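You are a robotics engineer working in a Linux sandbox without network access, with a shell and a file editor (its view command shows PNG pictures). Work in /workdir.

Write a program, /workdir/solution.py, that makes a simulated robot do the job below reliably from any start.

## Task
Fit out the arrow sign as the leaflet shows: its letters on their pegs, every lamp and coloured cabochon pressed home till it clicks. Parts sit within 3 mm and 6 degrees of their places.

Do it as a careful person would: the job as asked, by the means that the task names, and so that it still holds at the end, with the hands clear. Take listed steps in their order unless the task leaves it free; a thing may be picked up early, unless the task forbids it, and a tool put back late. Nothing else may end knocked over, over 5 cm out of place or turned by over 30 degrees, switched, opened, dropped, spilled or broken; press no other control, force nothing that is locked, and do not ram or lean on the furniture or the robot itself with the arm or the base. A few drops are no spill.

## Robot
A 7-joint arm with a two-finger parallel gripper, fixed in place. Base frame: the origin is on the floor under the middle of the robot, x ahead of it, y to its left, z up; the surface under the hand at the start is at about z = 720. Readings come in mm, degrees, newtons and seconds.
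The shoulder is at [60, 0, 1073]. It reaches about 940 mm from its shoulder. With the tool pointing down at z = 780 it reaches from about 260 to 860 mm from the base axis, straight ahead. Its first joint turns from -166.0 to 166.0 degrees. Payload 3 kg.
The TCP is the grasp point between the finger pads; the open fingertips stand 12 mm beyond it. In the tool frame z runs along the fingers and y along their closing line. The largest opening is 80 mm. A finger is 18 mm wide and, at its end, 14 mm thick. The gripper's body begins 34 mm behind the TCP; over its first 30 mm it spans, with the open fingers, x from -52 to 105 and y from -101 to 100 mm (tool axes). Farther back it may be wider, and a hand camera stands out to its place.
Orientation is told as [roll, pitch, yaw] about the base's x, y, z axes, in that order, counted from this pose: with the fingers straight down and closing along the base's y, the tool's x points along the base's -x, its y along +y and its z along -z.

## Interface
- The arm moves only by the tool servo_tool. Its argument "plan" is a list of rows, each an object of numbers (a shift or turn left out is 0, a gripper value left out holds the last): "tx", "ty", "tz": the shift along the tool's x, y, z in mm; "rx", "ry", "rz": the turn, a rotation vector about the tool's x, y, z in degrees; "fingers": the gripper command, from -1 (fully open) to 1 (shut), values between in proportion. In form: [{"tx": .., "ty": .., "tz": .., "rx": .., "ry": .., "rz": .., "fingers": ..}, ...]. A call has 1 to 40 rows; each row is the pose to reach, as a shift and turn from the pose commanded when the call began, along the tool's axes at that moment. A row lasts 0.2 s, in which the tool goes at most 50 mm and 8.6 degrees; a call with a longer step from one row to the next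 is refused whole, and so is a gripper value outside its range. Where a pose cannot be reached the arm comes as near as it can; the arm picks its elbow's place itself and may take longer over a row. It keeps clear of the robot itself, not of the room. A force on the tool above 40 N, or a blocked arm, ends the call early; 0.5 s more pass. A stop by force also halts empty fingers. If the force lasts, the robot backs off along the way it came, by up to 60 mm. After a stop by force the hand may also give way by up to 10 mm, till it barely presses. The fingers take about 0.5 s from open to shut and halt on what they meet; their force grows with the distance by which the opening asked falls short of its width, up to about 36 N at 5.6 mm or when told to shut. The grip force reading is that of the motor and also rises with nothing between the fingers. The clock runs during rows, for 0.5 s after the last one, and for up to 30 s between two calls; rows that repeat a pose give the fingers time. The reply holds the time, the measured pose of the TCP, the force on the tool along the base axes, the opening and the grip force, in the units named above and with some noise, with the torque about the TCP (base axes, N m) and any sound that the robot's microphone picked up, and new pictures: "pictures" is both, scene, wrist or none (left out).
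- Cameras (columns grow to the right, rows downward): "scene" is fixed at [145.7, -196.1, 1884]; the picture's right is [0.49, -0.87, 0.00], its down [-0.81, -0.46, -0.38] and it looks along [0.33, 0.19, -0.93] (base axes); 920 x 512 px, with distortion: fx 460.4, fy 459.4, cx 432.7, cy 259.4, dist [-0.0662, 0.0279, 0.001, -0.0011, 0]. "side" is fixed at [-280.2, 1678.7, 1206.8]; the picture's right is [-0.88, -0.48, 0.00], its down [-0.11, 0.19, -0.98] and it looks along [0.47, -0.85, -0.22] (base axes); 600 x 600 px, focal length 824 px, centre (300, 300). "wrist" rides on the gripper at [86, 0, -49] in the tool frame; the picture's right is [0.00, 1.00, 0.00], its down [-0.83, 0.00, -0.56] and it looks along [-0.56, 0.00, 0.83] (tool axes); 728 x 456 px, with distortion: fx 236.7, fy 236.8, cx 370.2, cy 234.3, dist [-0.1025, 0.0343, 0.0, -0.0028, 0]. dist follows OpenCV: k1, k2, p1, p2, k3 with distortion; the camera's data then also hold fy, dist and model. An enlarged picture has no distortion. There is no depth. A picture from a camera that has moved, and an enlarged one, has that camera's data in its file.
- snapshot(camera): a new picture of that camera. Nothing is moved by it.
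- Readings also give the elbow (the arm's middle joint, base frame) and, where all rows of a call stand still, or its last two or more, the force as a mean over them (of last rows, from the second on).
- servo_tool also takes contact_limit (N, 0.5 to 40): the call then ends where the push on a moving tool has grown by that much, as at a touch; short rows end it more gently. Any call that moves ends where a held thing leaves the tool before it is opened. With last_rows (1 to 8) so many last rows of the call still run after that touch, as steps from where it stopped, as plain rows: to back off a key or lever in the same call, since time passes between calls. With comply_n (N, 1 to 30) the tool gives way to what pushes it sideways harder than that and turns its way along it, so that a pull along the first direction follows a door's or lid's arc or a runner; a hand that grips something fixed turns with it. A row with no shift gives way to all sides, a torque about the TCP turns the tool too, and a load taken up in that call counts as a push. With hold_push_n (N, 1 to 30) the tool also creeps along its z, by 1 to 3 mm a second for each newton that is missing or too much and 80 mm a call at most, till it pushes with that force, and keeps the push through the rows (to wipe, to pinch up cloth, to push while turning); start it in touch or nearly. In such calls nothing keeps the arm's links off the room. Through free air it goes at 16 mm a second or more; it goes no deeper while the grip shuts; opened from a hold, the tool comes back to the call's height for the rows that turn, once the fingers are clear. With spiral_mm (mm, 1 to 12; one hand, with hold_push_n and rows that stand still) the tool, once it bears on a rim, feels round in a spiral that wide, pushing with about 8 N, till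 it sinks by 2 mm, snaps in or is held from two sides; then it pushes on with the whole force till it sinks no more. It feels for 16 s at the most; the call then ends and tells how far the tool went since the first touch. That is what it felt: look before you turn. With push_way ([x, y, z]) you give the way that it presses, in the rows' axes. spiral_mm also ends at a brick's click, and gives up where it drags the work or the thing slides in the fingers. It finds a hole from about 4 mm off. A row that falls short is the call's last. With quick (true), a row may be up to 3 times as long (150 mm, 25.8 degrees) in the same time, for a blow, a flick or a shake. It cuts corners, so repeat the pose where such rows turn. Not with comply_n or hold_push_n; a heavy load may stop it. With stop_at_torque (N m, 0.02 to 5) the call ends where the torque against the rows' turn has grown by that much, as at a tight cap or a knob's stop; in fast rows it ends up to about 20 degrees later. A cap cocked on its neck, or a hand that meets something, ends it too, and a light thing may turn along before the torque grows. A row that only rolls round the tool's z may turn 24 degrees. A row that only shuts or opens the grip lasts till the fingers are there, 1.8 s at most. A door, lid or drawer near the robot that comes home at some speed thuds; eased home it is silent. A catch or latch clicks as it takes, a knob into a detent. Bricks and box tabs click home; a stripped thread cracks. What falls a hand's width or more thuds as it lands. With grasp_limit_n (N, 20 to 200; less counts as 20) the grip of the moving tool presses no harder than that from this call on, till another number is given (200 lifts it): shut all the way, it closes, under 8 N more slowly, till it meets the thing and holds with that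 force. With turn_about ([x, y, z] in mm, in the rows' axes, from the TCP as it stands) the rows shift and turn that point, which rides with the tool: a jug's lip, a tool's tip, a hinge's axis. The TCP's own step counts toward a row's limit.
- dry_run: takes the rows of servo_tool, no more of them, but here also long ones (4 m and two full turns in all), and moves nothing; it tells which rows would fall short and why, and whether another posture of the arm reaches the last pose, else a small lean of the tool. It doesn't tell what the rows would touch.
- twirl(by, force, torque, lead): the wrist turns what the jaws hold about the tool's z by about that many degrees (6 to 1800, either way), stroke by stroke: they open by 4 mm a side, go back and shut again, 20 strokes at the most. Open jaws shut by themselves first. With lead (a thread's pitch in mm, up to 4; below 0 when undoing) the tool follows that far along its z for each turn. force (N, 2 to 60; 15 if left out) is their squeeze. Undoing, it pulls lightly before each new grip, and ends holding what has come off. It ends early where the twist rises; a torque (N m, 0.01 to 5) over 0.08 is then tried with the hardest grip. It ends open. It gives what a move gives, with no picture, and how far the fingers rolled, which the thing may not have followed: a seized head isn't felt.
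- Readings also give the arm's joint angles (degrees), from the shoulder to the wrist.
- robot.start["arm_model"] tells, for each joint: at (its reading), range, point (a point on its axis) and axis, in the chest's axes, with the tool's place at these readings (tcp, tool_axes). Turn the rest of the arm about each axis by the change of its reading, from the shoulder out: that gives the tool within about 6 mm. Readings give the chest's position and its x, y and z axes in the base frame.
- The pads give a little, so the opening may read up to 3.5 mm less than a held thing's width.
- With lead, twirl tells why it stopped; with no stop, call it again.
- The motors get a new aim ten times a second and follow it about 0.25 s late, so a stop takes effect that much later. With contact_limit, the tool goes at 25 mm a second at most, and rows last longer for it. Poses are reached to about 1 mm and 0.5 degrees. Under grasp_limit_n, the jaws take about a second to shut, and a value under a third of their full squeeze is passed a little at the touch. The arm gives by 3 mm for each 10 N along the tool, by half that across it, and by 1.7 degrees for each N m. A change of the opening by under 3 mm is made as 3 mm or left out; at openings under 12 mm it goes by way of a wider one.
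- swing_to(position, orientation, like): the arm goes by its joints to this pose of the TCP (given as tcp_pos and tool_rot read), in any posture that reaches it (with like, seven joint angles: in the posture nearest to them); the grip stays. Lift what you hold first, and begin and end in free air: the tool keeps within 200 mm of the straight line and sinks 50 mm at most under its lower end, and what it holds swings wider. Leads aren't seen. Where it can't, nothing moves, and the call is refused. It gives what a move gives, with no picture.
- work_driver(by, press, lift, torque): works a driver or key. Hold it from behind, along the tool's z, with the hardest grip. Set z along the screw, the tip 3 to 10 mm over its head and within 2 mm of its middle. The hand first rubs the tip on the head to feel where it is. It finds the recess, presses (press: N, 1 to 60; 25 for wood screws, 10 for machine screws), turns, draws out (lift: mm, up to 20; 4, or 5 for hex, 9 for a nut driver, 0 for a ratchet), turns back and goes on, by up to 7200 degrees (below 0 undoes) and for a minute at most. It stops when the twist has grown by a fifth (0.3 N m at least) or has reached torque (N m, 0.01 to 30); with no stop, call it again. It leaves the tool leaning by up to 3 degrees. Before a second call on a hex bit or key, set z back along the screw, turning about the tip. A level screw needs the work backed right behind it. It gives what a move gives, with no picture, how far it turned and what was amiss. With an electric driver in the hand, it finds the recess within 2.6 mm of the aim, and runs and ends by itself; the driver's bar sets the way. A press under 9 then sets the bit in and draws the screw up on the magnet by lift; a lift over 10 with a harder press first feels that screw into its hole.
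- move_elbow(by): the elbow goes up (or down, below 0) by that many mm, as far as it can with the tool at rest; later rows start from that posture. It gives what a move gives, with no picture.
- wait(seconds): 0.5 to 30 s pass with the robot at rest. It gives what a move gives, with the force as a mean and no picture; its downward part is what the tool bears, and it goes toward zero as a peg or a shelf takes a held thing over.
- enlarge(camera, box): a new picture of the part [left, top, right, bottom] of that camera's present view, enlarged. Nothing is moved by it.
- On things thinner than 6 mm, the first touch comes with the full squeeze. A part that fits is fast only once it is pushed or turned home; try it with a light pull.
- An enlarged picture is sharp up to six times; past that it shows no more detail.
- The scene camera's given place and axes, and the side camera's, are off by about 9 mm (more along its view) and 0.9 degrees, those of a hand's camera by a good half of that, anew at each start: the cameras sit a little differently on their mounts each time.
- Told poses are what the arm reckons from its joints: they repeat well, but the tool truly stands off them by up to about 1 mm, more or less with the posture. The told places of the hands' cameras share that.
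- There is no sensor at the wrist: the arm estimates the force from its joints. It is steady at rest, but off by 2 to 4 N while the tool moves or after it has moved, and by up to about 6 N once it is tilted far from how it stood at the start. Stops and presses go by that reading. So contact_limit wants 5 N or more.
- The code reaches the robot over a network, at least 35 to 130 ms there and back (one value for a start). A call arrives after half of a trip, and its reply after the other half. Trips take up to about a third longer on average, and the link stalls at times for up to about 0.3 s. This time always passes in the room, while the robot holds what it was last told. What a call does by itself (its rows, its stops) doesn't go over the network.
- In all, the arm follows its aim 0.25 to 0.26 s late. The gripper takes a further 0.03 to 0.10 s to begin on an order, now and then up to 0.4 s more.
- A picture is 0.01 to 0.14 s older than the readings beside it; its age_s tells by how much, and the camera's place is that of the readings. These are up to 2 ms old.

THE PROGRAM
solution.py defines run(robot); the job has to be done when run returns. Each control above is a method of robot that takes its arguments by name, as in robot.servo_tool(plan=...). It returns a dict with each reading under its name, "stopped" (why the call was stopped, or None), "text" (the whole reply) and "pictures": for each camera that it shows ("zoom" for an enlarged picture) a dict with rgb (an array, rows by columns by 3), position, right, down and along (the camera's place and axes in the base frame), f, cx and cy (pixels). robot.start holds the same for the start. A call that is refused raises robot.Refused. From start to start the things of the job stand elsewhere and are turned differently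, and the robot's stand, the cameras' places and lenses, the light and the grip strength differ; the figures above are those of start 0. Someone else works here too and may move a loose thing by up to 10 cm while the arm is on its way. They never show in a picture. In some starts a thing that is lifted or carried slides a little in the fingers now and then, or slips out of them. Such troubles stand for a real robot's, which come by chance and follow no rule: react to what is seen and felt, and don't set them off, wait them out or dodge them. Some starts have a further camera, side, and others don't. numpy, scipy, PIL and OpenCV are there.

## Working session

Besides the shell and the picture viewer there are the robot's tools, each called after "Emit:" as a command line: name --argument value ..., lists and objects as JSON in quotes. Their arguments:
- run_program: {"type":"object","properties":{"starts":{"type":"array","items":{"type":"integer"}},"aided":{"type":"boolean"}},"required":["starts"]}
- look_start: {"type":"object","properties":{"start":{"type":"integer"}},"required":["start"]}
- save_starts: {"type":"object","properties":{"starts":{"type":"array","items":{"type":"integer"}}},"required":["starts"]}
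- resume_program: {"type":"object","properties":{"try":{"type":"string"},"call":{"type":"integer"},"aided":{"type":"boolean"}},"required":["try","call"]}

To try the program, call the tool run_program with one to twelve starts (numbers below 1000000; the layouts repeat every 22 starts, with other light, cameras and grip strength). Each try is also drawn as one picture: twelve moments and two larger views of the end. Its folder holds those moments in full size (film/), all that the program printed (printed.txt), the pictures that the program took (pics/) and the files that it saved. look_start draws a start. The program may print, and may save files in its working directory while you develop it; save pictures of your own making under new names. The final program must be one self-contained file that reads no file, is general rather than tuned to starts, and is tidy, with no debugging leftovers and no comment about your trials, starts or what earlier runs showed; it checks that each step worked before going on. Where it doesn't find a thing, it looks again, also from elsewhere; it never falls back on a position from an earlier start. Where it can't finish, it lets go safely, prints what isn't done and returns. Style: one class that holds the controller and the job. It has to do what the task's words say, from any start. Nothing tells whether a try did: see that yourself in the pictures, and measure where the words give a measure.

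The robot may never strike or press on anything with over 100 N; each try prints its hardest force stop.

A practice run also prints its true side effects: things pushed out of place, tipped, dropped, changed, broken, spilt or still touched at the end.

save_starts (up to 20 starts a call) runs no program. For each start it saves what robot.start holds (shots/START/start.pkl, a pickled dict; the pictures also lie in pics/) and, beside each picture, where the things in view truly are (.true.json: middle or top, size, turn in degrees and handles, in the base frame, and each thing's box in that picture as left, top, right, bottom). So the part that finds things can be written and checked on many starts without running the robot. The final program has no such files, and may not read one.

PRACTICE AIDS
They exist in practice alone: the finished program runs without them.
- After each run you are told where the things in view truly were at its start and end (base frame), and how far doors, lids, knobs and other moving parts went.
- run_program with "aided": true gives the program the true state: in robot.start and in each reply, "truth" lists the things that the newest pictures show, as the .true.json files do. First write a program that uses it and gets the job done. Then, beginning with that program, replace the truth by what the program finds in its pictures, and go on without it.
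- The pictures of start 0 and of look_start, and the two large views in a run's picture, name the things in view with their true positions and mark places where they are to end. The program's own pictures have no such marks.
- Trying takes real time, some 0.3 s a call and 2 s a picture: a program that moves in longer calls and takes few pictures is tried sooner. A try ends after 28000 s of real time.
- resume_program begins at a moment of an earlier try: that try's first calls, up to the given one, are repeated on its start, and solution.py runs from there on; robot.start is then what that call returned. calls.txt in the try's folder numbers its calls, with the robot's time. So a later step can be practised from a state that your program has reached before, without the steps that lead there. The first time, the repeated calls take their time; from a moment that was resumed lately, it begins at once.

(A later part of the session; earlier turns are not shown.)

View /workdir/v/leaf_panel_check.png

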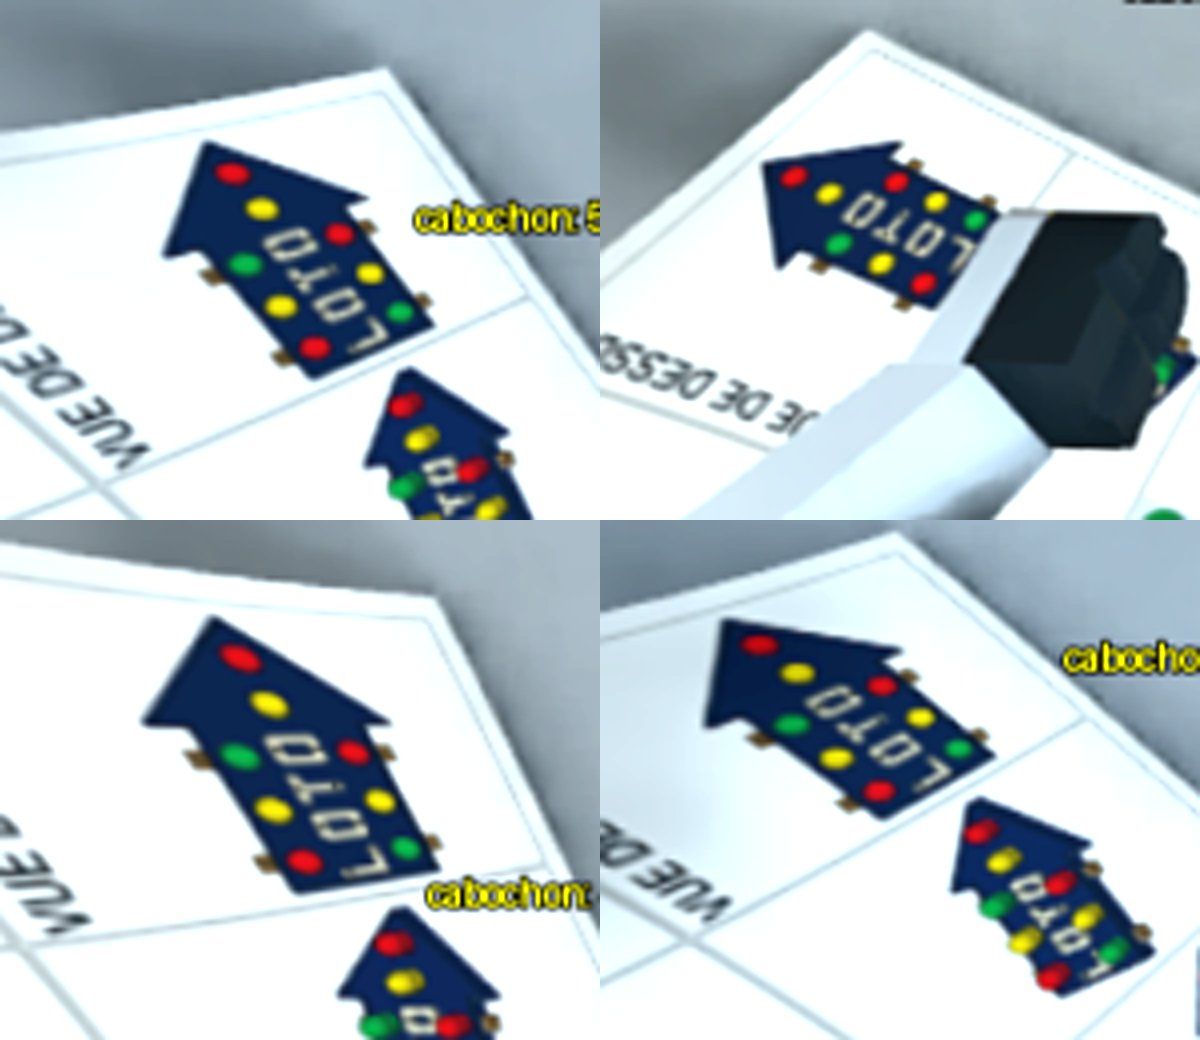

